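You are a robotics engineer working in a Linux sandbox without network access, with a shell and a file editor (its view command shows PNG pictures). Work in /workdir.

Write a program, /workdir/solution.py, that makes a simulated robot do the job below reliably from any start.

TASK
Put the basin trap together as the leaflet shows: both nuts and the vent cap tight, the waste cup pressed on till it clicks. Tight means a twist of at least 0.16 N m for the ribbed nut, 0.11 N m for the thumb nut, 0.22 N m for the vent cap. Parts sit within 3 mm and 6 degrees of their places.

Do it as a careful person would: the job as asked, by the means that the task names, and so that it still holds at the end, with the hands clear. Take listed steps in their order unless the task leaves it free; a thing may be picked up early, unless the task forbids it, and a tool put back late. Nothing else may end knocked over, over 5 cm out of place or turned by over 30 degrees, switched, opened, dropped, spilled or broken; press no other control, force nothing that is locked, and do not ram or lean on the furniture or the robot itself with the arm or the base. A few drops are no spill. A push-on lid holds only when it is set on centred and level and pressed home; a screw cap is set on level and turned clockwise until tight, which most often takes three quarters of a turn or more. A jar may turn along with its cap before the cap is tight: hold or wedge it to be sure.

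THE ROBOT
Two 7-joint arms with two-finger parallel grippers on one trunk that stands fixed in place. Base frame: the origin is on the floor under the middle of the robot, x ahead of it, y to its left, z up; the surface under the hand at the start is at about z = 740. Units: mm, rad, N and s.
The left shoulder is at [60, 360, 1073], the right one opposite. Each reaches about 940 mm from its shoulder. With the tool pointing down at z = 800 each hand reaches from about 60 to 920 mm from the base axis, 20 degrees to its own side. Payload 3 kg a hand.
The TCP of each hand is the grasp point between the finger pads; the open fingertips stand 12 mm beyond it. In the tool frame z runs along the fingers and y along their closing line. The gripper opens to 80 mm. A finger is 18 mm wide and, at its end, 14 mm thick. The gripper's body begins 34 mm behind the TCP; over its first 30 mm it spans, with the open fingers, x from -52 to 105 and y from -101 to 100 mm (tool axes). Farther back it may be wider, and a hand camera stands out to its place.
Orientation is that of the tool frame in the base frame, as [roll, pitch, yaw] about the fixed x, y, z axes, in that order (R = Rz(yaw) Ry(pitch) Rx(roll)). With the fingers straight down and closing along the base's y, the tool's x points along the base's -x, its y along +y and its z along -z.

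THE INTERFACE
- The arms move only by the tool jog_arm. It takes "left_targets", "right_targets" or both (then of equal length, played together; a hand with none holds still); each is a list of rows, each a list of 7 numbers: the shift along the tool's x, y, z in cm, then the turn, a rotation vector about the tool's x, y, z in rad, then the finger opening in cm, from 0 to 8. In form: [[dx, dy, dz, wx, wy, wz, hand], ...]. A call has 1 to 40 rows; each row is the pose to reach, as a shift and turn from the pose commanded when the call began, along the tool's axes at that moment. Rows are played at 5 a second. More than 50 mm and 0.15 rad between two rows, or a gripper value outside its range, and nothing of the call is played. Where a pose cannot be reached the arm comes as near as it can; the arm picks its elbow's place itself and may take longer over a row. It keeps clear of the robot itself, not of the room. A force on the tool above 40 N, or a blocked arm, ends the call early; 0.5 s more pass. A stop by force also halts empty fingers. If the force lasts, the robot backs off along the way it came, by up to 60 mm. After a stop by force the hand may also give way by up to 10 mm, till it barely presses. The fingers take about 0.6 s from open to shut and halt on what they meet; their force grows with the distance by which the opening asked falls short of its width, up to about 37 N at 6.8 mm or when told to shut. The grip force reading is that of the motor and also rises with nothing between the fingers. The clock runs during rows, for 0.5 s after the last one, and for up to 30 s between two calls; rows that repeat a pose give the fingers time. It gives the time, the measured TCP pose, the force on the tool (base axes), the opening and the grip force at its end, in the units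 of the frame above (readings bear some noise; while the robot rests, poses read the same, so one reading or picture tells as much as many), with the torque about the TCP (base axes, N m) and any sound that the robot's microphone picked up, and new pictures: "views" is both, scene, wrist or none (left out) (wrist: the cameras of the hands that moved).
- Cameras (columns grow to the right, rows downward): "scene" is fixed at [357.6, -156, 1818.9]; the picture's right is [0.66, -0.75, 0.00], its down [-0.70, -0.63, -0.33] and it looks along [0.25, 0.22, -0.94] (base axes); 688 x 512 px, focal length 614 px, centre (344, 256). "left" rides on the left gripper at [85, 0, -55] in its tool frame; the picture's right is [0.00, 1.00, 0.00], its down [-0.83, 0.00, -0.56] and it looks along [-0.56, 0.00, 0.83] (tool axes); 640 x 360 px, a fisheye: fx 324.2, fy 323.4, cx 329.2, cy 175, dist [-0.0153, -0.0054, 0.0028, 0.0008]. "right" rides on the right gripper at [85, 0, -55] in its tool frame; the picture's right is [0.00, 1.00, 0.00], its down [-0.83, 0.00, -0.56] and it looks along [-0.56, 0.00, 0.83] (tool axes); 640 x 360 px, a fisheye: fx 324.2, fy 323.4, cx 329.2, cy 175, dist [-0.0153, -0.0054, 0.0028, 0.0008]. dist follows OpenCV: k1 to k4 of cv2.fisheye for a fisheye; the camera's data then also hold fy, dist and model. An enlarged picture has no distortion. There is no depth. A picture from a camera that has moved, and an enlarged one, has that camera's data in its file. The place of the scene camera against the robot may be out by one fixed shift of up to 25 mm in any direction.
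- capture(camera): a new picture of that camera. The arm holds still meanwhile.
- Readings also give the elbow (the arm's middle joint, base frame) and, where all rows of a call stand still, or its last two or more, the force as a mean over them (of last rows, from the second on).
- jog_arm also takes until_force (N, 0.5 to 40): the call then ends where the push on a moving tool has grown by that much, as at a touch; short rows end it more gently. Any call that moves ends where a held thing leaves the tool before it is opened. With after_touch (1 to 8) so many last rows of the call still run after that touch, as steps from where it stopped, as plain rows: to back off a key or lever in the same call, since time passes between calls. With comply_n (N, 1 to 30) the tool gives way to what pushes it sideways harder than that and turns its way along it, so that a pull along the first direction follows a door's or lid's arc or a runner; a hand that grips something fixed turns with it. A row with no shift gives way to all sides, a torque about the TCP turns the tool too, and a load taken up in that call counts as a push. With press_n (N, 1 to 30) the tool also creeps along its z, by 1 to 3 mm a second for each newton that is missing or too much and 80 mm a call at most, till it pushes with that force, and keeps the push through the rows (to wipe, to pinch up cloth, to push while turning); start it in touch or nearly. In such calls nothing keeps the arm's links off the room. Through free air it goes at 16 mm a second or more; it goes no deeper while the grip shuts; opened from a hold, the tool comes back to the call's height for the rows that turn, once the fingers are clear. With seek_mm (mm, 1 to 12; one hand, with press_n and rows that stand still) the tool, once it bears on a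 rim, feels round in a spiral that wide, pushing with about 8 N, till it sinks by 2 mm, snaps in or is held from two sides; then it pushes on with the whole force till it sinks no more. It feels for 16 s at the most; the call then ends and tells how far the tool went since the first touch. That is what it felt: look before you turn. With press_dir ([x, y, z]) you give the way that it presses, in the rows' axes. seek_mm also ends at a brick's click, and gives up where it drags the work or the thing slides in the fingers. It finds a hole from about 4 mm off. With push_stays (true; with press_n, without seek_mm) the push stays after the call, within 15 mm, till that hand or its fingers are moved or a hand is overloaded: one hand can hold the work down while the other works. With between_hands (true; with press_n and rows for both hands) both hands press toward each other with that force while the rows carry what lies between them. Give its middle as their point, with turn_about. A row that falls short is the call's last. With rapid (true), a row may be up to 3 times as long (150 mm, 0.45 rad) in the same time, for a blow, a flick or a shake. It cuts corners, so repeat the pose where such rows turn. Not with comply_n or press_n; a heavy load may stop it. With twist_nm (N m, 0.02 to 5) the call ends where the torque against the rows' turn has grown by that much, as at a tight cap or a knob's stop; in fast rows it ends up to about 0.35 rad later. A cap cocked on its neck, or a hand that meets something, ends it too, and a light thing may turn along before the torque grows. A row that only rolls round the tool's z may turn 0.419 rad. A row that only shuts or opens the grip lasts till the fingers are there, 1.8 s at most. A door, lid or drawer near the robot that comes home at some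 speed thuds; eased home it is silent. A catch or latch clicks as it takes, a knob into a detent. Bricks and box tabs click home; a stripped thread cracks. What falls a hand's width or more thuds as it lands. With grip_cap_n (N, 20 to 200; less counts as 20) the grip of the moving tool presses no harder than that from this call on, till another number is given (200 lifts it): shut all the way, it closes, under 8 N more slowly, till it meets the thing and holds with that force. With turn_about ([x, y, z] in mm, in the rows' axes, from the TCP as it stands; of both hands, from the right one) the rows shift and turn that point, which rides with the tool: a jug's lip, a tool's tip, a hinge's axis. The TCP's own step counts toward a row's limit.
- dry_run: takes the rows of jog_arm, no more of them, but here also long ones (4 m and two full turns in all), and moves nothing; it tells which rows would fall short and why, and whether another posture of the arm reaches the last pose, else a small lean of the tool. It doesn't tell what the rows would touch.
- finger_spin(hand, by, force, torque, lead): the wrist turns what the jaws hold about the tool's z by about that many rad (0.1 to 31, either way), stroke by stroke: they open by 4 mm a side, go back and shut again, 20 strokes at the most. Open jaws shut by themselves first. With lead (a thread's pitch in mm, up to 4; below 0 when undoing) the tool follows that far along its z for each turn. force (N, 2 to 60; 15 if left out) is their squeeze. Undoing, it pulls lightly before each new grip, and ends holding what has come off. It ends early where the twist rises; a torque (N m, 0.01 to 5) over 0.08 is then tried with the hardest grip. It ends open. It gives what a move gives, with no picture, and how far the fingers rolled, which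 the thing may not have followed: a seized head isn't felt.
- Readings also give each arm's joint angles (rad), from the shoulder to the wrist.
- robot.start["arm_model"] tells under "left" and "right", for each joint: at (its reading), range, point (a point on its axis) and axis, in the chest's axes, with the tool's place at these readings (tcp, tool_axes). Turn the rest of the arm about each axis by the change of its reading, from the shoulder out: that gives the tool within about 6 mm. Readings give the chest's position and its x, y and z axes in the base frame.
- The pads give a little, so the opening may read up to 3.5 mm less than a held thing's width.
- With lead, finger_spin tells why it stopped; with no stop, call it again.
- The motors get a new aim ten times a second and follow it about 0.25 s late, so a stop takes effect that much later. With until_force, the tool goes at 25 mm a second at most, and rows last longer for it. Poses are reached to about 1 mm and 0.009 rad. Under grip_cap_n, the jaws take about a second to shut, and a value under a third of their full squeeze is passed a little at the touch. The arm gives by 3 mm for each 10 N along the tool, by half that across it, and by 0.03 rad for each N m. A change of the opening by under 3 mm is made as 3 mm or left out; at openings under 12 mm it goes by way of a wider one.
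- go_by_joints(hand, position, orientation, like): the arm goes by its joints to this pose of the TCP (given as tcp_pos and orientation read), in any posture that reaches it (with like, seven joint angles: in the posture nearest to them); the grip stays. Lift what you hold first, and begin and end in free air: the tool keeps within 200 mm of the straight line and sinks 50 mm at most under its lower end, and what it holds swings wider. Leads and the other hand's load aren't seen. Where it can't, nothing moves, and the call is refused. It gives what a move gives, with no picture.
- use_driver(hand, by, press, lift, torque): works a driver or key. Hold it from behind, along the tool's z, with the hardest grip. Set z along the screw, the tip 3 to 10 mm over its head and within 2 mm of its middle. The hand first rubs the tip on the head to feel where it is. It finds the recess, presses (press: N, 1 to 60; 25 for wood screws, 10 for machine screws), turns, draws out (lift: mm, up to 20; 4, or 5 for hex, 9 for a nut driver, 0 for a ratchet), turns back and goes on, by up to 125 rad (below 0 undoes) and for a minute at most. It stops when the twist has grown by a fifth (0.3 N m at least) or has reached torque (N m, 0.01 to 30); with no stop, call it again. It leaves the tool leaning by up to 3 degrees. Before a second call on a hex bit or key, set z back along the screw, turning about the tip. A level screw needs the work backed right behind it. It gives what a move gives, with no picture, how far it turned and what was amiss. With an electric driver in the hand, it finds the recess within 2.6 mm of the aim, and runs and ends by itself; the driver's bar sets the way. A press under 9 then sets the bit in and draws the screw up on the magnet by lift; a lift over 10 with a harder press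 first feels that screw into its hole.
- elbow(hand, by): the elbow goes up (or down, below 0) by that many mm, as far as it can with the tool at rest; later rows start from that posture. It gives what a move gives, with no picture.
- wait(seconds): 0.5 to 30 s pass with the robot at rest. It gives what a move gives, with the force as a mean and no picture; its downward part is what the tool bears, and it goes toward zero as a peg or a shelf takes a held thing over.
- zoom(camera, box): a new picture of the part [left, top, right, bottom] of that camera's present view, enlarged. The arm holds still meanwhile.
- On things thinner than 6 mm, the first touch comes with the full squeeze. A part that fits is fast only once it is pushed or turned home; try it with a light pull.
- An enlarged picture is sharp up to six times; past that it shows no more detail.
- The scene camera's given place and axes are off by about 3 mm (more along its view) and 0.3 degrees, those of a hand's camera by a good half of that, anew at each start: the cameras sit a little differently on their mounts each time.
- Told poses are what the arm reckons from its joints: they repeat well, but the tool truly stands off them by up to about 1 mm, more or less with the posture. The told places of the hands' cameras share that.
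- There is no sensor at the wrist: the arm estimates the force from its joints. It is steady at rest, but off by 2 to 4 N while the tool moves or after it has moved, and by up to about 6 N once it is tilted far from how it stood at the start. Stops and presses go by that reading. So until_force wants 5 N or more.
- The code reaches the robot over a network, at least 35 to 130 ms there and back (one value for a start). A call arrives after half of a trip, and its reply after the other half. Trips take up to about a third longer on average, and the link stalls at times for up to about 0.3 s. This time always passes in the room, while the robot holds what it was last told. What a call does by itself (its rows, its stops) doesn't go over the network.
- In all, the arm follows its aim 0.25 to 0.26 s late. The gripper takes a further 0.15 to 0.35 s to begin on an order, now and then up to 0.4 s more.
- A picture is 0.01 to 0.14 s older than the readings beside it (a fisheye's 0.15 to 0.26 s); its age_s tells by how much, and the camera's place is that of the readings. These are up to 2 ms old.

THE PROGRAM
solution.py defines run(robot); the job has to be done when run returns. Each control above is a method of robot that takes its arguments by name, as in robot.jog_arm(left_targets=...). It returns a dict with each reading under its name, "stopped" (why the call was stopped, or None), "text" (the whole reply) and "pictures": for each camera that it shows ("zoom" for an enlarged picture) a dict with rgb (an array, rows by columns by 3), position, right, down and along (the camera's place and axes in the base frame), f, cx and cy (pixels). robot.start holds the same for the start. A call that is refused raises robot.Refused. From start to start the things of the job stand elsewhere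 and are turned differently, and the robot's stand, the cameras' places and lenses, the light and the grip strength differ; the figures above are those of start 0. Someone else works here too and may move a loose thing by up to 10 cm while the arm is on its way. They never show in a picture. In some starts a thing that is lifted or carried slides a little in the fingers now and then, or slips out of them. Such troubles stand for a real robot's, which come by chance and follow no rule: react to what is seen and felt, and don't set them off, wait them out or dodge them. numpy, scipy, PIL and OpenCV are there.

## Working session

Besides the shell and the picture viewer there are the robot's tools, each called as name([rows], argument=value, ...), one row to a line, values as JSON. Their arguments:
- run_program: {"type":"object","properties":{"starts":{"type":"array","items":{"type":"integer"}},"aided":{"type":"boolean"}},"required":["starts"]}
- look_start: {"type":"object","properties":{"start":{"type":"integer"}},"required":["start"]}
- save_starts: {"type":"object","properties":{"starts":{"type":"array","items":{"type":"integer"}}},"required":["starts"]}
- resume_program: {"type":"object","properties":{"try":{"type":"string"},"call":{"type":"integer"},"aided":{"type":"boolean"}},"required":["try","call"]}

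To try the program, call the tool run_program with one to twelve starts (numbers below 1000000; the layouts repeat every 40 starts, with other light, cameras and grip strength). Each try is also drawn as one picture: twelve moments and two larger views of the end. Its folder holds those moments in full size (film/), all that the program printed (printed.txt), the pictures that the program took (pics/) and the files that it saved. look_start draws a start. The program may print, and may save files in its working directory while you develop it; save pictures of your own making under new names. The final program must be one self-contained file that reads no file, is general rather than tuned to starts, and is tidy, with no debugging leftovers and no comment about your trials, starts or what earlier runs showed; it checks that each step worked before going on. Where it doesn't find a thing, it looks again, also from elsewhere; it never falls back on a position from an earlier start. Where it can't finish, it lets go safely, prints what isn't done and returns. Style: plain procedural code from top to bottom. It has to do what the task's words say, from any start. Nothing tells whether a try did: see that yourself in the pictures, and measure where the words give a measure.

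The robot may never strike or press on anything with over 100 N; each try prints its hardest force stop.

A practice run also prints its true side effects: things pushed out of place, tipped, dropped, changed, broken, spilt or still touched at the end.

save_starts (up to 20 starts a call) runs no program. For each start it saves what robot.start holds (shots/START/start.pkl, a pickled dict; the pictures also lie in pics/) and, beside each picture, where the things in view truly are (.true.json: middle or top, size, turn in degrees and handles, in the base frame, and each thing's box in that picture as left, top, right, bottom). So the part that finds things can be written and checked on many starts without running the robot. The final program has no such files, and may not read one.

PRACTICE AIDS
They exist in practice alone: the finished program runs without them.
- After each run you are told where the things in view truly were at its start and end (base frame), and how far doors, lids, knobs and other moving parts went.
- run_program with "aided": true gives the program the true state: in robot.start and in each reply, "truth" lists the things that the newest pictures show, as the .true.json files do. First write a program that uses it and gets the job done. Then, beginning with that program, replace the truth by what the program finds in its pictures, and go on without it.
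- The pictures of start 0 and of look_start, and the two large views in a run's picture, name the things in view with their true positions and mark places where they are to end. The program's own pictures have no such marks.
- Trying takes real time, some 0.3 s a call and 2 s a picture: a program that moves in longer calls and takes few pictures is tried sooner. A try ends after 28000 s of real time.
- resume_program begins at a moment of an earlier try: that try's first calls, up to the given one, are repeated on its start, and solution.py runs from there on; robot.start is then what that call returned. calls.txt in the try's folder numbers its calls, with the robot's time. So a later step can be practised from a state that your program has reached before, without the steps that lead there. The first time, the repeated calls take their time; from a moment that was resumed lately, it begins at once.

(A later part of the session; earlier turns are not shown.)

run_program(starts=[104,100,101,102,106,647,649,658], aided=true)

```text
start 104: the program ran to its end; ended at 494 s after 201 calls; force stops 0; side effects: none; picture: runs/061_start104/film.png
truly, at the start (base frame, mm): inlet pipe middle [536.0, 319.0, 782.0], turned -24.0 degrees; blue washer middle [705.0, 293.0, 761.0], turned -98.0 degrees; red ring middle [737.0, 531.0, 759.0], turned -98.0 degrees; valve seat middle [510.0, 13.0, 752.0], turned -85.0 degrees; valve float middle [464.0, -68.0, 756.0], turned -133.0 degrees; black gasket middle [715.0, 371.0, 760.0], turned -98.0 degrees; strainer middle [727.0, 455.0, 762.0], turned -98.0 degrees; drain cover middle [511.0, -274.0, 751.0], turned 72.0 degrees; ribbed nut middle [447.0, 24.0, 753.0], turned -103.0 degrees; vent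 cap middle [717.0, -320.0, 761.0], turned -55.0 degrees; waste cup middle [503.0, 180.0, 774.0], turned -109.0 degrees; thumb nut middle [596.0, -219.0, 746.0], turned 36.0 degrees
truly, at the end (base frame, mm): inlet pipe middle [640.0, 116.0, 877.0], turned -37.0 degrees; blue washer middle [705.0, 293.0, 761.0], turned -98.0 degrees; red ring middle [737.0, 531.0, 759.0], turned -98.0 degrees; valve seat middle [510.0, 13.0, 752.0], turned -85.0 degrees; valve float middle [464.0, -68.0, 756.0], turned -133.0 degrees; black gasket middle [640.0, 115.0, 943.0], turned -111.0 degrees; strainer middle [727.0, 455.0, 762.0], turned -98.0 degrees; drain cover middle [511.0, -274.0, 751.0], turned 72.0 degrees; ribbed nut middle [447.0, 24.0, 753.0], turned -103.0 degrees; vent cap middle [717.0, -320.0, 761.0], turned -55.0 degrees; waste cup middle [640.0, 116.0, 934.0], turned -106.0 degrees; thumb nut middle [596.0, -219.0, 746.0], turned 36.0 degrees
Trouble: the black gasket is not where it should be.
Trouble: the black gasket is not where it should be.

start 100: the program ran to its end; ended at 478 s after 198 calls; force stops 0; side effects: none; picture: runs/061_start100/film.png
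truly, at the start (base frame, mm): inlet pipe middle [602.0, 58.0, 782.0], turned 36.0 degrees; blue washer middle [787.0, 182.0, 761.0], turned -93.0 degrees; red ring middle [799.0, 421.0, 759.0], turned -93.0 degrees; valve seat middle [588.0, -212.0, 752.0], turned 22.0 degrees; valve float middle [544.0, -391.0, 756.0], turned -34.0 degrees; black gasket middle [791.0, 259.0, 760.0], turned -93.0 degrees; strainer middle [795.0, 344.0, 762.0], turned -93.0 degrees; drain cover middle [741.0, -307.0, 751.0], turned 49.0 degrees; ribbed nut middle [531.0, 38.0, 753.0], turned -19.0 degrees; vent cap middle [582.0, -81.0, 761.0], turned -71.0 degrees; waste cup middle [612.0, 279.0, 774.0], turned -29.0 degrees; thumb nut middle [720.0, -227.0, 746.0], turned 153.0 degrees; ribbed board middle [793.0, 299.0, 748.0], turned -93.0 degrees
truly, at the end (base frame, mm): inlet pipe middle [740.0, 16.0, 877.0], turned 30.0 degrees; blue washer middle [787.0, 182.0, 761.0], turned -93.0 degrees; red ring middle [799.0, 421.0, 759.0], turned -93.0 degrees; valve seat middle [588.0, -212.0, 752.0], turned 22.0 degrees; valve float middle [544.0, -391.0, 756.0], turned -34.0 degrees; black gasket middle [736.0, 25.0, 945.0], turned -130.0 degrees; strainer middle [795.0, 344.0, 762.0], turned -93.0 degrees; drain cover middle [741.0, -307.0, 751.0], turned 49.0 degrees; ribbed nut middle [531.0, 38.0, 753.0], turned -19.0 degrees; vent cap middle [582.0, -81.0, 761.0], turned -71.0 degrees; waste cup middle [740.0, 16.0, 934.0], turned -56.0 degrees; thumb nut middle [720.0, -227.0, 746.0], turned 153.0 degrees
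Trouble: the black gasket is not where it should be.
Trouble: the black gasket is not where it should be.

start 101: the program ran to its end; ended at 462 s after 201 calls; force stops 0; side effects: none; picture: runs/061_start101/film.png
truly, at the start (base frame, mm): inlet pipe middle [535.0, -134.0, 782.0], turned -79.0 degrees; blue washer middle [762.0, 33.0, 761.0], turned -86.0 degrees; red ring middle [747.0, 272.0, 759.0], turned -86.0 degrees; valve seat middle [697.0, -255.0, 752.0], turned -53.0 degrees; valve float middle [586.0, -307.0, 756.0], turned -43.0 degrees; black gasket middle [757.0, 110.0, 760.0], turned -86.0 degrees; strainer middle [752.0, 195.0, 762.0], turned -86.0 degrees; drain cover middle [438.0, -452.0, 751.0], turned -141.0 degrees; ribbed nut middle [523.0, 298.0, 753.0], turned -14.0 degrees; vent cap middle [514.0, -229.0, 761.0], turned -41.0 degrees; waste cup middle [579.0, 44.0, 774.0], turned 169.0 degrees; thumb nut middle [437.0, -173.0, 746.0], turned -166.0 degrees; ribbed board middle [754.0, 150.0, 748.0], turned -86.0 degrees; leaflet middle [906.0, -255.0, 873.0], turned -81.0 degrees
truly, at the end (base frame, mm): inlet pipe middle [640.0, -84.0, 877.0], turned -28.0 degrees; blue washer middle [762.0, 33.0, 761.0], turned -86.0 degrees; red ring middle [747.0, 272.0, 759.0], turned -86.0 degrees; valve seat middle [697.0, -255.0, 752.0], turned -53.0 degrees; valve float middle [586.0, -307.0, 756.0], turned -43.0 degrees; black gasket middle [640.0, -84.0, 943.0], turned -93.0 degrees; strainer middle [752.0, 195.0, 762.0], turned -86.0 degrees; drain cover middle [438.0, -452.0, 751.0], turned -141.0 degrees; ribbed nut middle [523.0, 298.0, 753.0], turned -14.0 degrees; vent cap middle [514.0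, -229.0, 761.0], turned -41.0 degrees; waste cup middle [640.0, -84.0, 934.0], turned 162.0 degrees; thumb nut middle [437.0, -173.0, 746.0], turned -166.0 degrees; leaflet middle [906.0, -255.0, 873.0], turned -81.0 degrees; ribbed board middle [754.0, 150.0, 748.0], turned -86.0 degrees
Trouble: the black gasket is not where it should be.
Trouble: the black gasket is not where it should be.

start 102: the program ran to its end; ended at 343 s after 142 calls; force stops 0; side effects: none; picture: runs/061_start102/film.png
truly, at the start (base frame, mm): inlet pipe middle [593.0, 44.0, 782.0], turned 128.0 degrees; blue washer middle [879.0, 157.0, 761.0], turned -63.0 degrees; red ring middle [771.0, 371.0, 759.0], turned -63.0 degrees; valve seat middle [645.0, 157.0, 752.0], turned 150.0 degrees; valve float middle [463.0, -74.0, 756.0], turned 45.0 degrees; black gasket middle [844.0, 227.0, 760.0], turned -63.0 degrees; strainer middle [805.0, 303.0, 762.0], turned -63.0 degrees; drain cover middle [565.0, -83.0, 751.0], turned -60.0 degrees; ribbed nut middle [517.0, 368.0, 753.0], turned 62.0 degrees; vent cap middle [615.0, -437.0, 761.0], turned 100.0 degrees; waste cup middle [641.0, 292.0, 774.0], turned 136.0 degrees; thumb nut middle [516.0, -238.0, 746.0], turned 7.0 degrees; leaflet middle [980.0, -179.0, 873.0], turned -73.0 degrees
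truly, at the end (base frame, mm): inlet pipe middle [690.0, 15.0, 877.0], turned 118.0 degrees; blue washer middle [879.0, 157.0, 761.0], turned -63.0 degrees; red ring middle [771.0, 371.0, 759.0], turned -63.0 degrees; valve seat middle [645.0, 157.0, 752.0], turned 150.0 degrees; valve float middle [463.0, -74.0, 756.0], turned 45.0 degrees; black gasket middle [690.0, 14.0, 943.0], turned 150.0 degrees; strainer middle [805.0, 303.0, 762.0], turned -63.0 degrees; drain cover middle [565.0, -83.0, 751.0], turned -60.0 degrees; ribbed nut middle [517.0, 368.0, 753.0], turned 62.0 degrees; vent cap middle [615.0, -437.0, 761.0], turned 100.0 degrees; waste cup middle [690.0, 15.0, 934.0], turned 120.0 degrees; thumb nut middle [516.0, -238.0, 746.0], turned 7.0 degrees
Trouble: the waste cup is not where it should be.

start 106: the program ran to its end; ended at 305 s after 129 calls; force stops 0; side effects: none; picture: runs/061_start106/film.png
truly, at the start (base frame, mm): inlet pipe middle [467.0, 90.0, 782.0], turned 91.0 degrees; blue washer middle [608.0, 80.0, 761.0], turned -90.0 degrees; red ring middle [609.0, 320.0, 759.0], turned -90.0 degrees; valve seat middle [690.0, -87.0, 752.0], turned 27.0 degrees; valve float middle [451.0, -4.0, 756.0], turned -12.0 degrees; black gasket middle [609.0, 158.0, 760.0], turned -90.0 degrees; strainer middle [609.0, 243.0, 762.0], turned -90.0 degrees; drain cover middle [682.0, -355.0, 751.0], turned -1.0 degrees; ribbed nut middle [450.0, 348.0, 753.0], turned 171.0 degrees; vent cap middle [420.0, -364.0, 761.0], turned 104.0 degrees; waste cup middle [715.0, 176.0, 774.0], turned -99.0 degrees; thumb nut middle [520.0, -237.0, 746.0], turned -59.0 degrees; ribbed board middle [609.0, 198.0, 748.0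], turned -90.0 degrees
truly, at the end (base frame, mm): inlet pipe middle [590.0, -36.0, 877.0], turned 86.0 degrees; blue washer middle [608.0, 80.0, 761.0], turned -90.0 degrees; red ring middle [609.0, 320.0, 759.0], turned -90.0 degrees; valve seat middle [690.0, -87.0, 752.0], turned 27.0 degrees; valve float middle [451.0, -4.0, 756.0], turned -12.0 degrees; black gasket middle [590.0, -35.0, 943.0], turned -108.0 degrees; strainer middle [609.0, 243.0, 762.0], turned -90.0 degrees; drain cover middle [682.0, -355.0, 751.0], turned -1.0 degrees; ribbed nut middle [450.0, 348.0, 753.0], turned 171.0 degrees; vent cap middle [420.0, -364.0, 761.0], turned 104.0 degrees; waste cup middle [590.0, -36.0, 934.0], turned -121.0 degrees; thumb nut middle [520.0, -237.0, 746.0], turned -59.0 degrees

start 647: the program ran to its end; ended at 330 s after 137 calls; force stops 0; side effects: none; picture: runs/061_start647/film.png
truly, at the start (base frame, mm): inlet pipe middle [584.0, 249.0, 782.0], turned -10.0 degrees; blue washer middle [555.0, -51.0, 761.0], turned -102.0 degrees; red ring middle [604.0, 184.0, 759.0], turned -102.0 degrees; valve seat middle [529.0, -399.0, 752.0], turned 51.0 degrees; valve float middle [466.0, -539.0, 756.0], turned 21.0 degrees; black gasket middle [571.0, 25.0, 760.0], turned -102.0 degrees; strainer middle [588.0, 108.0, 762.0], turned -102.0 degrees; drain cover middle [408.0, -382.0, 751.0], turned 51.0 degrees; ribbed nut middle [431.0, 12.0, 753.0], turned -4.0 degrees; vent cap middle [643.0, -345.0, 761.0], turned -33.0 degrees; waste cup middle [383.0, 123.0, 774.0], turned 1.0 degrees; thumb nut middle [362.0, -232.0, 746.0], turned -85.0 degrees; ribbed board middle [579.0, 64.0, 748.0], turned -102.0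 degrees; leaflet middle [829.0, -328.0, 873.0], turned -99.0 degrees
truly, at the end (base frame, mm): inlet pipe middle [540.0, -185.0, 877.0], turned -47.0 degrees; blue washer middle [555.0, -51.0, 761.0], turned -102.0 degrees; red ring middle [604.0, 184.0, 759.0], turned -102.0 degrees; valve seat middle [529.0, -399.0, 752.0], turned 51.0 degrees; valve float middle [466.0, -539.0, 756.0], turned 21.0 degrees; black gasket middle [540.0, -184.0, 943.0], turned -115.0 degrees; strainer middle [588.0, 108.0, 762.0], turned -102.0 degrees; drain cover middle [408.0, -382.0, 751.0], turned 51.0 degrees; ribbed nut middle [431.0, 12.0, 753.0], turned -4.0 degrees; vent cap middle [643.0, -345.0, 761.0], turned -33.0 degrees; waste cup middle [540.0, -185.0, 934.0], turned -11.0 degrees; thumb nut middle [362.0, -232.0, 746.0], turned -85.0 degrees

start 649: the program ran to its end; ended at 314 s after 133 calls; force stops 0; side effects: none; picture: runs/061_start649/film.png
truly, at the start (base frame, mm): inlet pipe middle [671.0, -2.0, 782.0], turned -32.0 degrees; blue washer middle [583.0, 202.0, 761.0], turned -78.0 degrees; red ring middle [534.0, 436.0, 759.0], turned -78.0 degrees; valve seat middle [532.0, -196.0, 752.0], turned -150.0 degrees; valve float middle [402.0, -266.0, 756.0], turned -1.0 degrees; black gasket middle [567.0, 278.0, 760.0], turned -78.0 degrees; strainer middle [550.0, 361.0, 762.0], turned -78.0 degrees; drain cover middle [366.0, -85.0, 751.0], turned 127.0 degrees; ribbed nut middle [770.0, 145.0, 753.0], turned 158.0 degrees; vent cap middle [447.0, -402.0, 761.0], turned -129.0 degrees; waste cup middle [400.0, 152.0, 774.0], turned 175.0 degrees; thumb nut middle [588.0, -215.0, 746.0], turned -39.0 degrees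; ribbed board middle [559.0, 317.0, 748.0], turned -78.0 degrees
truly, at the end (base frame, mm): inlet pipe middle [540.0, 16.0, 877.0], turned -56.0 degrees; blue washer middle [583.0, 201.0, 761.0], turned -78.0 degrees; red ring middle [534.0, 436.0, 759.0], turned -78.0 degrees; valve seat middle [532.0, -196.0, 752.0], turned -150.0 degrees; valve float middle [402.0, -266.0, 756.0], turned -1.0 degrees; black gasket middle [541.0, 15.0, 943.0], turned -105.0 degrees; strainer middle [550.0, 361.0, 762.0], turned -78.0 degrees; drain cover middle [366.0, -85.0, 751.0], turned 127.0 degrees; ribbed nut middle [770.0, 145.0, 753.0], turned 158.0 degrees; vent cap middle [447.0, -402.0, 761.0], turned -129.0 degrees; waste cup middle [540.0, 16.0, 934.0], turned 170.0 degrees; thumb nut middle [588.0, -215.0, 746.0], turned -39.0 degrees; ribbed board middle [559.0, 317.0, 748.0], turned -78.0 degrees

start 658: the program ran to its end; ended at 329 s after 136 calls; force stops 0; side effects: none; picture: runs/061_start658/film.png
truly, at the start (base frame, mm): inlet pipe middle [671.0, 218.0, 782.0], turned 87.0 degrees; blue washer middle [799.0, 238.0, 761.0], turned -97.0 degrees; red ring middle [830.0, 476.0, 759.0], turned -97.0 degrees; valve seat middle [780.0, -330.0, 752.0], turned -177.0 degrees; valve float middle [814.0, -140.0, 756.0], turned 96.0 degrees; black gasket middle [809.0, 316.0, 760.0], turned -97.0 degrees; strainer middle [820.0, 400.0, 762.0], turned -97.0 degrees; drain cover middle [676.0, -15.0, 751.0], turned -148.0 degrees; ribbed nut middle [554.0, -3.0, 753.0], turned 164.0 degrees; vent cap middle [697.0, -207.0, 761.0], turned -58.0 degrees; waste cup middle [937.0, 240.0, 774.0], turned 176.0 degrees; thumb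 nut middle [621.0, 221.0, 746.0], turned 55.0 degrees
truly, at the end (base frame, mm): inlet pipe middle [790.0, 116.0, 877.0], turned 81.0 degrees; blue washer middle [799.0, 238.0, 761.0], turned -97.0 degrees; red ring middle [830.0, 476.0, 759.0], turned -97.0 degrees; valve seat middle [780.0, -330.0, 752.0], turned -177.0 degrees; valve float middle [814.0, -140.0, 756.0], turned 96.0 degrees; black gasket middle [790.0, 115.0, 943.0], turned -104.0 degrees; strainer middle [820.0, 400.0, 762.0], turned -97.0 degrees; drain cover middle [676.0, -15.0, 751.0], turned -148.0 degrees; ribbed nut middle [554.0, -3.0, 753.0], turned 164.0 degrees; vent cap middle [697.0, -207.0, 761.0], turned -58.0 degrees; waste cup middle [790.0, 116.0, 934.0], turned -87.0 degrees; thumb nut middle [621.0, 221.0, 746.0], turned 55.0 degrees
```

```bash
cd /workdir; ls runs | tail -12
```

```text
060_start62
060_start64
060_start66
060_start68
061_start100
061_start101
061_start102
061_start104
061_start106
061_start647
061_start649
061_start658
```

```bash
cd /workdir; sed -n '/DROPPED/,$p' runs/061_start100/log.txt | grep -v -E "examine|raise_elbow" | cut -c1-220 | head -120
```

```text
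[109 t252] DROPPED gasket (np.float64(0.045258923793556456), np.float64(8.372435120939317))
[109 t252] == mount gasket
[109 t252] == search gasket
[111 t256]   -> (array([738.19,  24.68, 942.16]), array([-0.04,  0.24,  0.97]))
[113 t271] centre_gasket<settle_ring  l [739.4  19.8 946.8] w 80.0 F [-0.9  0.5  0.5] {'until_force': 6} 
[114 t273] centre_gasket<settle_ring  l [742.6   8.2 950.1] w 80.0 F [-1.3  6.7 -0.2] {'until_force': 8} 
[115 t274] centre_gasket<settle_ring  l [739.4  12.1 950.9] w 80.0 F [-1.1 -0.3 -0.3]  
[116 t276] centre_gasket<settle_ring  l [740.8  16.3 951.5] w 58.1 F [-1.9  2.   1.9]  
[117 t277] centre_gasket<settle_ring  l [740.6  15.3 950.5] w 80.0 F [-0.7  0.7  0.2]  
[118 t280] centre_gasket<settle_ring  l [740.3  15.4 950.6] w 80.0 F [-2.  -0.3 -0.6]  
[119 t282] centre_gasket<settle_ring  l [740.2  15.4 950.6] w 60.0 F [-2.6 -0.3 -1. ]  
[120 t284] centre_gasket<settle_ring  l [740.4  15.7 950.8] w 80.0 F [-1.3  0.9 -0.2]  
[121 t285] centre_gasket<settle_ring  l [740.3  15.9 995.5] w 80.0 F [-0.7  1.7 -0.8]  
[123 t290] press_down<settle_ring  l [740.4  15.2 993.7] w 56.0 F [-2.2 -0.4 -0.4]  
[124 t293] press_down<settle_ring  l [739.8  15.3 958.1] w 44.0 F [-0.5  0.2  0.3] {'until_force': 6} ['TOUCH']
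[125 t294] press_down<settle_ring  l [740.   15.3 994.1] w 44.0 F [-1.6  1.1 -0.9]  
[127 t300] press_down<settle_ring  l [740.9  15.3 994.1] w 44.0 F [-2.   1.4  0.5]  
[128 t303] press_down<settle_ring  l [741.8  15.6 961.4] w 44.0 F [-1.5  0.4  0.5] {'until_force': 6} ['TOUCH']
[129 t305] press_down<settle_ring  l [738.5  15.2 994.5] w 44.0 F [-1.6 -0.4 -1.4]  
[129 t305] == in_place gasket
[131 t308]   FIT 34 in_place gasket [739.3   14.47 933.5 ] d(tool) [-0.4 -0.4  5.8] tilt [ 0.3 -0.1] up 0 share 0.50 sup -31 col 0.44  true [730.0, 29.0, 943.0] tilt 24
[131 t308]   FIT 35 in_place gasket [739.23  13.31 934.79] d(tool) [-1.5 -0.8  4.5] tilt [-5.1  1.1] up 5 share 0.71 sup -9 col 0.51  true [730.0, 29.0, 943.0] tilt 24
[131 t308]   -> False
[131 t308] == search gasket
[134 t311]   -> (array([730.6 ,  27.6 , 940.22]), array([-0.23,  0.32,  0.92]))
[134 t311] == bring gasket
[136 t329]   FIT 48 aim_at gasket [731.14  27.15 940.61] d(tool) [ 0.2  0.7 -0.4] tilt [  0.2 -22.6] up 23 share 0.95 sup 87 col 0.81  true [730.0, 29.0, 943.0] tilt 24
[137 t331] take<bring  l [743.    9.4 977. ] w 23.8 F [-1.   0.9  0.7]  
[138 t333] take<bring  l [743.    9.2 958.3] w 23.8 F [-0.7  1.1  0.4] {'until_force': 5} 
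[139 t334] take<bring  l [743.3   8.8 963.1] w 23.8 F [-1.1  0.4  0.2]  
[140 t335] take<bring  l [743.2   9.  963.5] w 12.5 F [-0.9  0.8 -0.5]  
[141 t337] take<bring  l [743.2   8.9 963.5] w 23.4 F [-0.9  0.7 -0.5]  
[142 t338] take<bring  l [743.2   9.4 988.3] w 23.4 F [-1.5  0.6  0.1]  
[142 t338] !! TROUBLE in bring the black gasket is not where it should be
[142 t338] !! TROUBLE in mount the black gasket is not where it should be
[142 t338] == mount gasket
[142 t338] == search gasket
[145 t343]   -> (array([731.08,  28.17, 940.3 ]), array([-0.22,  0.32,  0.92]))
[147 t358] centre_gasket<settle_ring  l [735.9  21.8 941. ] w 79.7 F [-0.4  0.3  1. ] {'until_force': 6} 
[148 t361] centre_gasket<settle_ring  l [745.8   8.2 950.6] w 80.0 F [-1.1  2.2 -0.7] {'until_force': 8} 
[149 t362] centre_gasket<settle_ring  l [740.1  14.7 950. ] w 79.8 F [-1.2 -0.8  0. ]  
[150 t364] centre_gasket<settle_ring  l [740.4  15.1 951.3] w 57.8 F [-1.7  0.5  2.5]  
[151 t365] centre_gasket<settle_ring  l [740.   15.1 950.7] w 79.8 F [-1.3  0.6  0.6]  
[152 t368] centre_gasket<settle_ring  l [740.3  15.  950.6] w 79.8 F [-1.6  0.5 -0.1]  
[153 t370] centre_gasket<settle_ring  l [740.3  15.2 950.7] w 59.8 F [-1.4  0.2  0.1]  
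[154 t372] centre_gasket<settle_ring  l [740.3  15.2 950.7] w 79.8 F [-1.3  0.1  0.1]  
[155 t373] centre_gasket<settle_ring  l [740.5  15.5 996.3] w 79.8 F [-2.   0.1 -0.9]  
[157 t378] press_down<settle_ring  l [740.3  14.9 994.2] w 55.8 F [-0.9  0.1 -0.2]  
[158 t381] press_down<settle_ring  l [739.7  15.  959.1] w 43.8 F [-1.1  1.8  1.8] {'until_force': 6} ['TOUCH']
[159 t382] press_down<settle_ring  l [740.2  15.4 994.5] w 43.8 F [-1.7  1.8  0.1]  
[161 t388] press_down<settle_ring  l [740.5  15.2 993.9] w 43.8 F [-0.8  1.9  0.1]  
[162 t391] press_down<settle_ring  l [740.3  15.4 963.8] w 43.8 F [-0.3  0.2  1.5] {'until_force': 6} ['TOUCH']
[163 t392] press_down<settle_ring  l [740.3  15.4 993.3] w 43.8 F [ 0.   1.  -1.5]  
[163 t392] == in_place gasket
[165 t396]   FIT 61 in_place gasket [736.88  15.77 938.85] d(tool) [ 1.6 -2.3  0.4] tilt [-0.1 -0.1] up 0 share 0.49 sup -34 col 0.76  true [734.0, 23.0, 945.0] tilt 13
[165 t396]   FIT 62 in_place gasket [740.67  15.67 933.18] d(tool) [0.3 1.3 6.1] tilt [-10.6   0.3] up 11 share 0.65 sup -12 col 0.64  true [734.0, 23.0, 945.0] tilt 13
[165 t396]   -> False
[165 t396] == search gasket
[168 t399]   -> (array([733.88,  22.72, 942.22]), array([-0.16,  0.16,  0.97]))
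[170 t410]   FIT 75 aim_at gasket [734.1   22.86 942.09] d(tool) [0.3 0.1 0.1] tilt [  0.4 -12.9] up 13 share 0.98 sup 82 col 0.88  true [734.0, 23.0, 945.0] tilt 13
[171 t412] take<mount  l [750.2   5.6 980.5] w 23.7 F [-0.5  0.6  9.8]  
[172 t413] take<mount  l [749.9   5.6 980.4] w 23.7 F [-0.1  1.6  0.8] {'until_force': 5} ['TOUCH']
[173 t414] take<mount  l [750.2   5.6 980.5] w 23.7 F [0.  1.5 0. ]  
[174 t416] take<mount  l [ 750.7    6.9 1006.1] w 23.7 F [-2.6  0.5 -1.4]  
[174 t416] !! TROUBLE in mount the black gasket is not where it should be
[174 t416] == mount gasket
[174 t416] == search gasket
[176 t419]   -> (array([733.63,  23.06, 942.2 ]), array([-0.16,  0.18,  0.97]))
[178 t432] centre_gasket<settle_ring  l [736.7  19.5 946.6] w 79.5 F [-0.4  0.5  0.3] {'until_force': 6} 
[179 t434] centre_gasket<settle_ring  l [746.7   8.2 950.9] w 79.5 F [-0.6  0.7 -0.5] {'until_force': 8} 
[180 t436] centre_gasket<settle_ring  l [740.2  14.9 950.5] w 79.5 F [-1.7 -0.3  0.1]  
[181 t437] centre_gasket<settle_ring  l [740.2  14.6 951.3] w 57.4 F [-1.4  0.8  1.1]  
[182 t439] centre_gasket<settle_ring  l [740.4  15.5 950.6] w 80.0 F [-0.6  1.2 -0.2]  
[183 t442] centre_gasket<settle_ring  l [739.9  14.9 950.3] w 80.0 F [-1.2  0.4 -0.8]  
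[184 t444] centre_gasket<settle_ring  l [740.5  16.1 950.6] w 60.0 F [-0.9 -0.3 -1.5]  
[185 t445] centre_gasket<settle_ring  l [740.3  15.1 950.8] w 80.0 F [-1.5  0.2 -1. ]  
[186 t447] centre_gasket<settle_ring  l [740.3  15.2 995.3] w 80.0 F [ 0.   0.6 -1.5]  
[188 t451] press_down<settle_ring  l [740.4  15.3 994.2] w 56.0 F [-0.8  0.8  0.4]  
[189 t454] press_down<settle_ring  l [740.4  14.3 963.7] w 44.0 F [ 1.2 -0.7  0.9] {'until_force': 6} ['TOUCH']
[190 t456] press_down<settle_ring  l [740.2  16.4 993.5] w 44.0 F [-1.4 -0.3 -1.6]  
[192 t461] press_down<settle_ring  l [739.9  15.5 992.9] w 44.0 F [ 0.3 -1.1  0.2]  
[193 t465] press_down<settle_ring  l [740.2  15.7 958.2] w 44.0 F [-0.9  0.6  1.7] {'until_force': 6} ['TOUCH']
[194 t466] press_down<settle_ring  l [740.1  15.1 993.3] w 44.0 F [-0.5 -0.3 -0.1]  
[194 t466] == in_place gasket
[196 t470]   FIT 88 in_place gasket [739.91  13.11 935.98] d(tool) [-1.9 -0.3  3.3] tilt [-0.2  0. ] up 0 share 0.56 sup -28 col 0.71  true [736.0, 25.0, 945.0] tilt 14
[196 t470]   FIT 89 in_place gasket [739.86  13.79 936.65] d(tool) [-1.2 -0.1  2.7] tilt [-1.3  1.6] up 2 share 0.65 sup -14 col 0.71  true [736.0, 25.0, 945.0] tilt 14
[196 t470]   -> True
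[196 t470] RESULT gasket True calls 87 [736.0, 25.0, 945.0] 14
[197 t472] park<persist  l [739.   15.1 995.4] w 80.0 F [0.  0.6 0.2]  
[198 t478] park<persist  l [ 349.   428.8 1123.8] w 80.0 F [0.5 0.9 0.4]  
[198 t478] END mounted 3 real 400 s cpu 82 s
```

```bash
cd /workdir; cat src/80_mount.py
```

```text
# ---------------------------------------------------------------- putting together

def home_of(name):
    return PARTS[STEPS[name].neck][0] + UP * STEPS[name].home


def sits(name):
    """Tells whether a part is on its neck at least as far as the hand brings it. The gasket need only lie round the stud."""
    (foot, axis), step = PARTS[name], STEPS[name]
    off, tilt = foot - PARTS[step.neck][0], tilt_of(axis)
    if name == 'gasket':
        return np.hypot(*off[:2]) < BORE[name]
    low = off[2] + RADIUS[name] * np.sin(tilt) < step.set_on + 3
    return np.hypot(*off[:2]) < 4.5 and (tilt < 0.3 or name in RINGS) and low


def set_on(robot, hand, name):
    """Lowers the part that a hand holds onto its neck, as far as it goes without force, and lets go of it."""
    arm, step, hook = ARMS[hand], STEPS[name], HOOK.get(name, 0)
    rim, guide = PARTS[step.neck][0], PARTS[step.guide][0]
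    aim = np.r_[guide[:2], rim[2] + step.clear]
    axes = max(over_neck(hand, name, PARTS, -np.sign(arm['holds']['foot'][1])), key=lambda pose: pose.ease).axes
    far = unit(axes @ arm['holds']['foot'] * [1, 1, 0]) * (hook > 0)
    wanted = unit(UP + far * hook)
    axes = swing(axes @ arm['holds']['axis'], wanted) @ axes
    travel(robot, hand, aim + UP * 40 - axes @ arm['holds']['foot'], axes)
    for nudge in ((0, 0, 0), (0, 0, 0), (1.2, 0, 0), (-1.2, 0, 0), (0, 1.2, 0), (0, -1.2, 0)):
        check_load(robot, hand)
        if angle_between(load_pose(hand)[1], wanted) > 0.04:
            axes = swing(load_pose(hand)[1], wanted) @ arm['axes']
            if tilt_of(-axes[:, 2]) > 0.35:
                raise Trouble(f'the {TITLE[name]} has tipped in the fingers')
            move(robot, hand, aim + UP * 40 - axes @ arm['holds']['foot'], axes, rest=3)
        fit = measure(robot, hand, step.guide, guide, depth=0.3, above=HEIGHT[step.guide] - 25)
        if fit.share > 0.65:
            aim[:2] = fit.foot[:2]
        at = aim + axes @ (nudge - arm['holds']['foot'])
        move(robot, hand, at + UP * (3 + 20 * hook) + 2 * far, axes, step=10, rest=2)
        if hook:
            move(robot, hand, at + UP * 0.3 + 2 * far, axes, step=2, rest=1)
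            move(robot, hand, at + UP * 0.3 - 0.5 * far, axes, rest=1)
        move(robot, hand, at + UP * (step.set_on - step.clear - 2) - 0.5 * far, axes, step=4, until_force=6)
        if load_pose(hand)[0][2] < rim[2] + step.set_on + 1.8:
            break
        move(robot, hand, at + UP * 40, axes, step=10, rest=3)
    else:
        raise Trouble(f'the {TITLE[name]} does not go on')
    if hook:
        back, tip = swing(wanted, unit(UP + far * hook / 4)), arm['at'] + axes[:, 2] * FINGERTIP + 3 * far
        move(robot, hand, tip + back @ (arm['at'] - tip) - UP * 0.5, back @ axes, rest=1)
    if name in ('nut', 'cap'):
        spin(robot, hand, name, 3, lead=THREADS[name][1])
    let_go(robot, hand, 35)
    PARTS[name] = np.r_[aim[:2], rim[2] + step.set_on], UP


def press_down(robot, hand, name, yaw, opening, face, force):
    """Presses with both fingertips on a part's face, which lies so far over its foot."""
    step = STEPS[name]
    at = np.r_[PARTS[step.guide][0][:2], home_of(name)[2] + face + FINGERTIP]
    over, axes = at + UP * (step.clear - step.home + HEIGHT[name] - face + 8), tool_axes(easy_yaw(hand, at) + yaw)
    travel(robot, hand, over, axes)
    move(robot, hand, over, axes, opening, rest=4)
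    move(robot, hand, at - UP * (1 + 0.6 * force), axes, step=3, until_force=force)
    move(robot, hand, over, axes, step=10)


def centre_gasket(robot, hand):
    """Pushes a gasket that lies off the cup's middle back with one finger, which lifts its lower side on the way.

    Then the jaws close round the cup's flange from two directions."""
    home = home_of('gasket')[2]
    at, sag = np.r_[PARTS['cup'][0][:2], home + FINGERTIP - 1], home - hull_points('gasket', *PARTS['gasket'])[:, 2].min()
    off = (PARTS['gasket'][0] - at) * [1, 1, 0]
    yaw = (np.arctan2(off[1], off[0]) - easy_yaw(hand, at)) % np.pi - np.pi / 2
    axes = tool_axes(easy_yaw(hand, at) + yaw)
    travel(robot, hand, at + off / 2 + UP * 45, axes, 80)
    if not move(robot, hand, at + off / 2 - UP * max(sag, 0), axes, step=5, rest=2, until_force=6):
        move(robot, hand, at - 10 * unit(off), axes, step=2, until_force=8)
        for frame in (axes, turn(-UP * np.copysign(np.pi / 2, yaw)) @ axes):
            move(robot, hand, at, frame, rest=1)
            move(robot, hand, at, frame, 2 * RADIUS['gasket'] + 1, rest=5)
            move(robot, hand, at, frame, 80, rest=4)
    move(robot, hand, ARMS[hand]['at'] + UP * 45, step=10)


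def settle_ring(robot, hand, name):
    """Pushes down a ring that has jammed on its neck: from two directions, both slanting to the way it is tilted."""
    foot, axis = PARTS[name]
    first = (np.arctan2(axis[1], axis[0]) + np.pi / 4 - easy_yaw(hand, foot)) % (np.pi / 2)
    if name == 'gasket':
        centre_gasket(robot, hand)
    for yaw in (first - np.pi / 2, first):
        press_down(robot, hand, name, yaw, 2 * BORE[name] + 2, HEIGHT[name], 6)


def nearest_view(name):
    """The pose over a part's place for the hand that is nearer to it, of those that get there."""
    home = home_of(name)
    poses = viewpoints(name, home).values()
    if not poses:
        raise Trouble(f'no hand gets over the place of the {TITLE[name]}')
    return min(poses, key=lambda pose: np.linalg.norm(ARMS[pose.hand]['at'] - home))


def in_place(robot, name):
    """Tells whether a part sits where it belongs, and if so notes it as mounted."""
    home, (hand, at, axes, _) = home_of(name), nearest_view(name)
    travel(robot, hand, at, axes, 80)
    picture = close_up(robot, hand, hull_points(name, home, UP, HEIGHT[name] - 35), 8)
    fits = [fit_part(picture, name, home, UP, 5, 5, tilt, HEIGHT[name] - 35, stack_under(name, home)) for tilt in (0, 0.15)]
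    fit = max(fits, key=lambda fit: fit.support)
    top = home + UP * HEIGHT[name]
    sight = unit(fit.foot + fit.axis * HEIGHT[name] - picture['position'])
    seen = picture['position'] + sight * (top[2] - picture['position'][2]) / sight[2]
    good = (fit.share > 0.62 and colour_share(picture, ARMS[hand]['table tint'], name, fit) > 0.3
            and np.linalg.norm(seen - top) < 2.6 and abs(fit.foot[2] - home[2]) < 4 and tilt_of(fit.axis) < 0.07)
    if good:
        PARTS[name] = seen - UP * HEIGHT[name], UP
        MOUNTED.append(name)
    return good


def spin(robot, hand, name, by, **lead):
    """Turns a part clockwise by so many rad, or till the twist is well over what counts as tight. Tells whether it is."""
    reply = note(robot.finger_spin(hand=hand, by=by, force=25, torque=THREADS[name][0], **lead))
    ARMS[hand].update(holds=None, opening=ARMS[hand]['width'])
    return 'twist' in (reply['stopped'] or '')


def screw_tight(robot, hand, name):
    """Screws down a part that sits on its thread. The pipe keeps the palm from following the ribbed nut down.

    A stretched arm feels touches that aren't there, so it has three goes at getting down."""
    arm, foot = ARMS[hand], PARTS[name][0]
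    axes = tool_axes(easy_yaw(hand, foot))
    at = grip_place(name, foot, UP, axes) - UP * 8 * (name == 'nut')
    over = np.r_[at[:2], PARTS[STEPS[name].neck][0][2] + max(STEPS[name].clear + 8, STEPS[name].set_on + HEIGHT[name]) + 22]
    travel(robot, hand, over, axes, open_for(name))
    if not all(move(robot, hand, at + UP * 9, axes, step=4, until_force=6) for _ in range(3)):
        move(robot, hand, at, axes, step=1.5, rest=2, until_force=5)
    move(robot, hand, opening=0, rest=4, grip_cap_n=200)
    lead = {} if name == 'nut' else {'lead': THREADS[name][1]}
    tight = abs(arm['width'] - GRIP[name][1]) < 3 and any(spin(robot, hand, name, 20, **lead) for _ in range(9))
    move(robot, hand, opening=max(arm['width'], open_for(name)), rest=3)
    move(robot, hand, over, step=10)
    if not tight:
        raise forget(name)


def side_holds(hand, other):
    """Ways for a hand to come at the waste cup from the side while the other one works over it: path, axes and joints.

    They are sought from postures picked at random, so another call may find more."""
    cup = PARTS['cup'][0] + UP * 17.5
    frames = np.repeat([tool_axes(yaw, lean) for lean in (1.5, 1.3) for yaw in np.radians(np.arange(-120, 25, 6))], 40, 0)
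    low, high = ARMS[hand]['model']['range'].T
    joints = CHANCE.uniform(low + 0.3, high - 0.3, (len(frames), 7))
    over = cup[None] + UP * 55, tool_axes(easy_yaw(other, cup))[None]
    working = arm_points(other, elbow_up(other, *over)[0], np.zeros((0, 3)))[0, ::20] + UP * 30
    field, merit, path = heights(PARTS, neck_and_parts('cup')), 0.7 + frames[:, 2, 2], []
    for back, up in ((2, 0), (70, 0), (70, 90), (70, 180), (70, 250)):
        ats = cup - back * frames[..., 2] + UP * up
        joints, leeway = solve_joints(hand, ats, frames, joints)
        kept = room(arm_points(hand, joints, tool_points(60)), field, TABLE)
        merit = np.minimum(merit, np.minimum(leeway, 0.1 + kept / 20 - (kept < 3)))
        if not path:
            links = chain(hand, joints)[0]
            links = links[:, 3:4] + np.linspace(0, 1, 5)[:, None] * (links[:, 4:5] - links[:, 3:4])
            merit = np.minimum(merit, np.linalg.norm(links[:, :, None] - working, axis=3).min((1, 2)) / 150 - 0.8)
            merit = np.minimum(merit, links[:, 0, 1] * np.sign(ARMS[hand]['shoulder'][1]) / 300 - 0.4)
        good = merit > 0.1
        frames, joints, merit, path = frames[good], joints[good], merit[good], [each[good] for each in path + [ats]]
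        if not good.any():
            return []
    near = np.linalg.norm(joints - ARMS[hand]['joints'], axis=1)
    return [([ats[k] for ats in path], frames[k], joints[k]) for k in np.argsort(0.03 * near - merit)[:6]]


def share_out_hands():
    """The hand that is to turn the thumb nut, the one that is to hold the waste cup, and some ways for it to do so."""
    for hand, holder in (('right', 'left'), ('left', 'right')):
        ways = []
        for _ in range(10 if easiest(over_neck(hand, 'thumb', PARTS)) else 0):
            ways += side_holds(holder, hand)
            if len(ways) > 3:
                break
        if ways:
            return hand, holder, ways
    raise Trouble('the waste cup can not be held')


def hold_cup(robot, hand, ways):
    """Takes the waste cup from the side, so that it can't turn."""
    arm = ARMS[hand]
    for path, axes, joints in ways:
        if go_by_joints(robot, hand, path[-1], axes, joints):
            break
    else:
        raise Trouble(f'the {hand} hand finds no way to the waste cup')
    arm['steadies'] = path, axes
    stopped = move(robot, hand, path[1], axes, 62, step=20, rest=2)
    stopped = stopped or move(robot, hand, path[0], axes, step=5, rest=2, until_force=8)
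    if np.linalg.norm(arm['at'] - path[0]) > 3:
        raise Trouble(f'the {hand} hand does not get at the waste cup ({stopped or "out of reach"})')
    move(robot, hand, path[0], axes, 0, rest=5, grip_cap_n=200)
    if abs(arm['width'] - 40) > 3:
        raise Trouble(f'the {hand} hand has no hold on the waste cup')


def leave_cup(robot, hand):
    arm = ARMS[hand]
    path, axes = arm.pop('steadies')
    move(robot, hand, opening=62, rest=5)
    move(robot, hand, np.r_[path[1][:2], max(arm['at'][2], path[1][2])], axes, step=10)
    move(robot, hand, path[-1], axes, step=20)
    at, axes = resting_pose(hand)
    joints = elbow_up(hand, at[None], axes[None])[0][0]
    if not any(go_by_joints(robot, hand, at + shift, axes, joints) for shift in ([0, 0, 60], [100, 0, 60], [200, 0, 100])):
        raise Trouble(f'the {hand} hand finds no way back')


def screw_thumb_nut(robot):
    """The cup and its pipe turn freely, so one hand holds the cup while the other turns the nut."""
    hand, holder, ways = share_out_hands()
    for each in ARMS:
        park(robot, each)
    try:
        hold_cup(robot, holder, ways)
        screw_tight(robot, hand, 'thumb')
    finally:
        park(robot, hand)
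        if 'steadies' in ARMS[holder]:
            leave_cup(robot, holder)


def finish(robot, name):
    """Screws or presses home a part that sits on its neck, if it needs that. Tells whether it is then in its place."""
    hand = nearest_view(name).hand
    if name == 'thumb':
        screw_thumb_nut(robot)
    elif name in THREADS:
        screw_tight(robot, hand, name)
    elif name == 'cup':
        for force in (30, 36, 40):
            if not CLICKS:
                press_down(robot, hand, name, 0, 43.5, 39.2, force)
    return (name != 'cup' or CLICKS) and in_place(robot, name)


def mount(robot, name):
    """Does one step of the leaflet, or what is left of it."""
    if name in LAST_SEEN:
        search(robot, name)
    if sits(name):
        if name in RINGS:
            settle_ring(robot, nearest_view(name).hand, name)
        if finish(robot, name):
            return
        LAST_SEEN[name] = PARTS[name][0]
    grip = get_at(robot, name, {})
    take(robot, name, grip)
    CLICKS.clear()
    set_on(robot, grip.hand, name)
    if not finish(robot, name):
        raise forget(name)


def make_handy(robot, name):
    """Moves a part that could not be taken from straight above once those before it are mounted."""
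    get_at(robot, name, {other: (home_of(other), UP) for other in steps_before(name)})


def persist(robot, tries, job, *args):
    """Does a job with empty hands, trying again after a trouble. Tells whether it got done."""
    for _ in range(tries):
        try:
            clear_away(robot)
            job(robot, *args)
            return True
        except (Trouble, robot.Refused) as trouble:
            print(f'Trouble: {trouble}.')
    return False


def run(robot):
    read_start(robot)
    if (persist(robot, 3, survey) and all(persist(robot, 3, calibrate, hand) for hand in ARMS)
            and persist(robot, 3, measure_necks)):
        for name in STEPS:
            if name not in LAST_SEEN:
                persist(robot, 3, make_handy, name)
        for name in STEPS:
            if not persist(robot, 8, mount, name):
                break
    for hand in ARMS:
        persist(robot, 2, park, hand)
    left = [TITLE[name] for name in STEPS if name not in MOUNTED]
    print('Not mounted: ' + ', '.join(left) if left else 'The trap is put together.')
```

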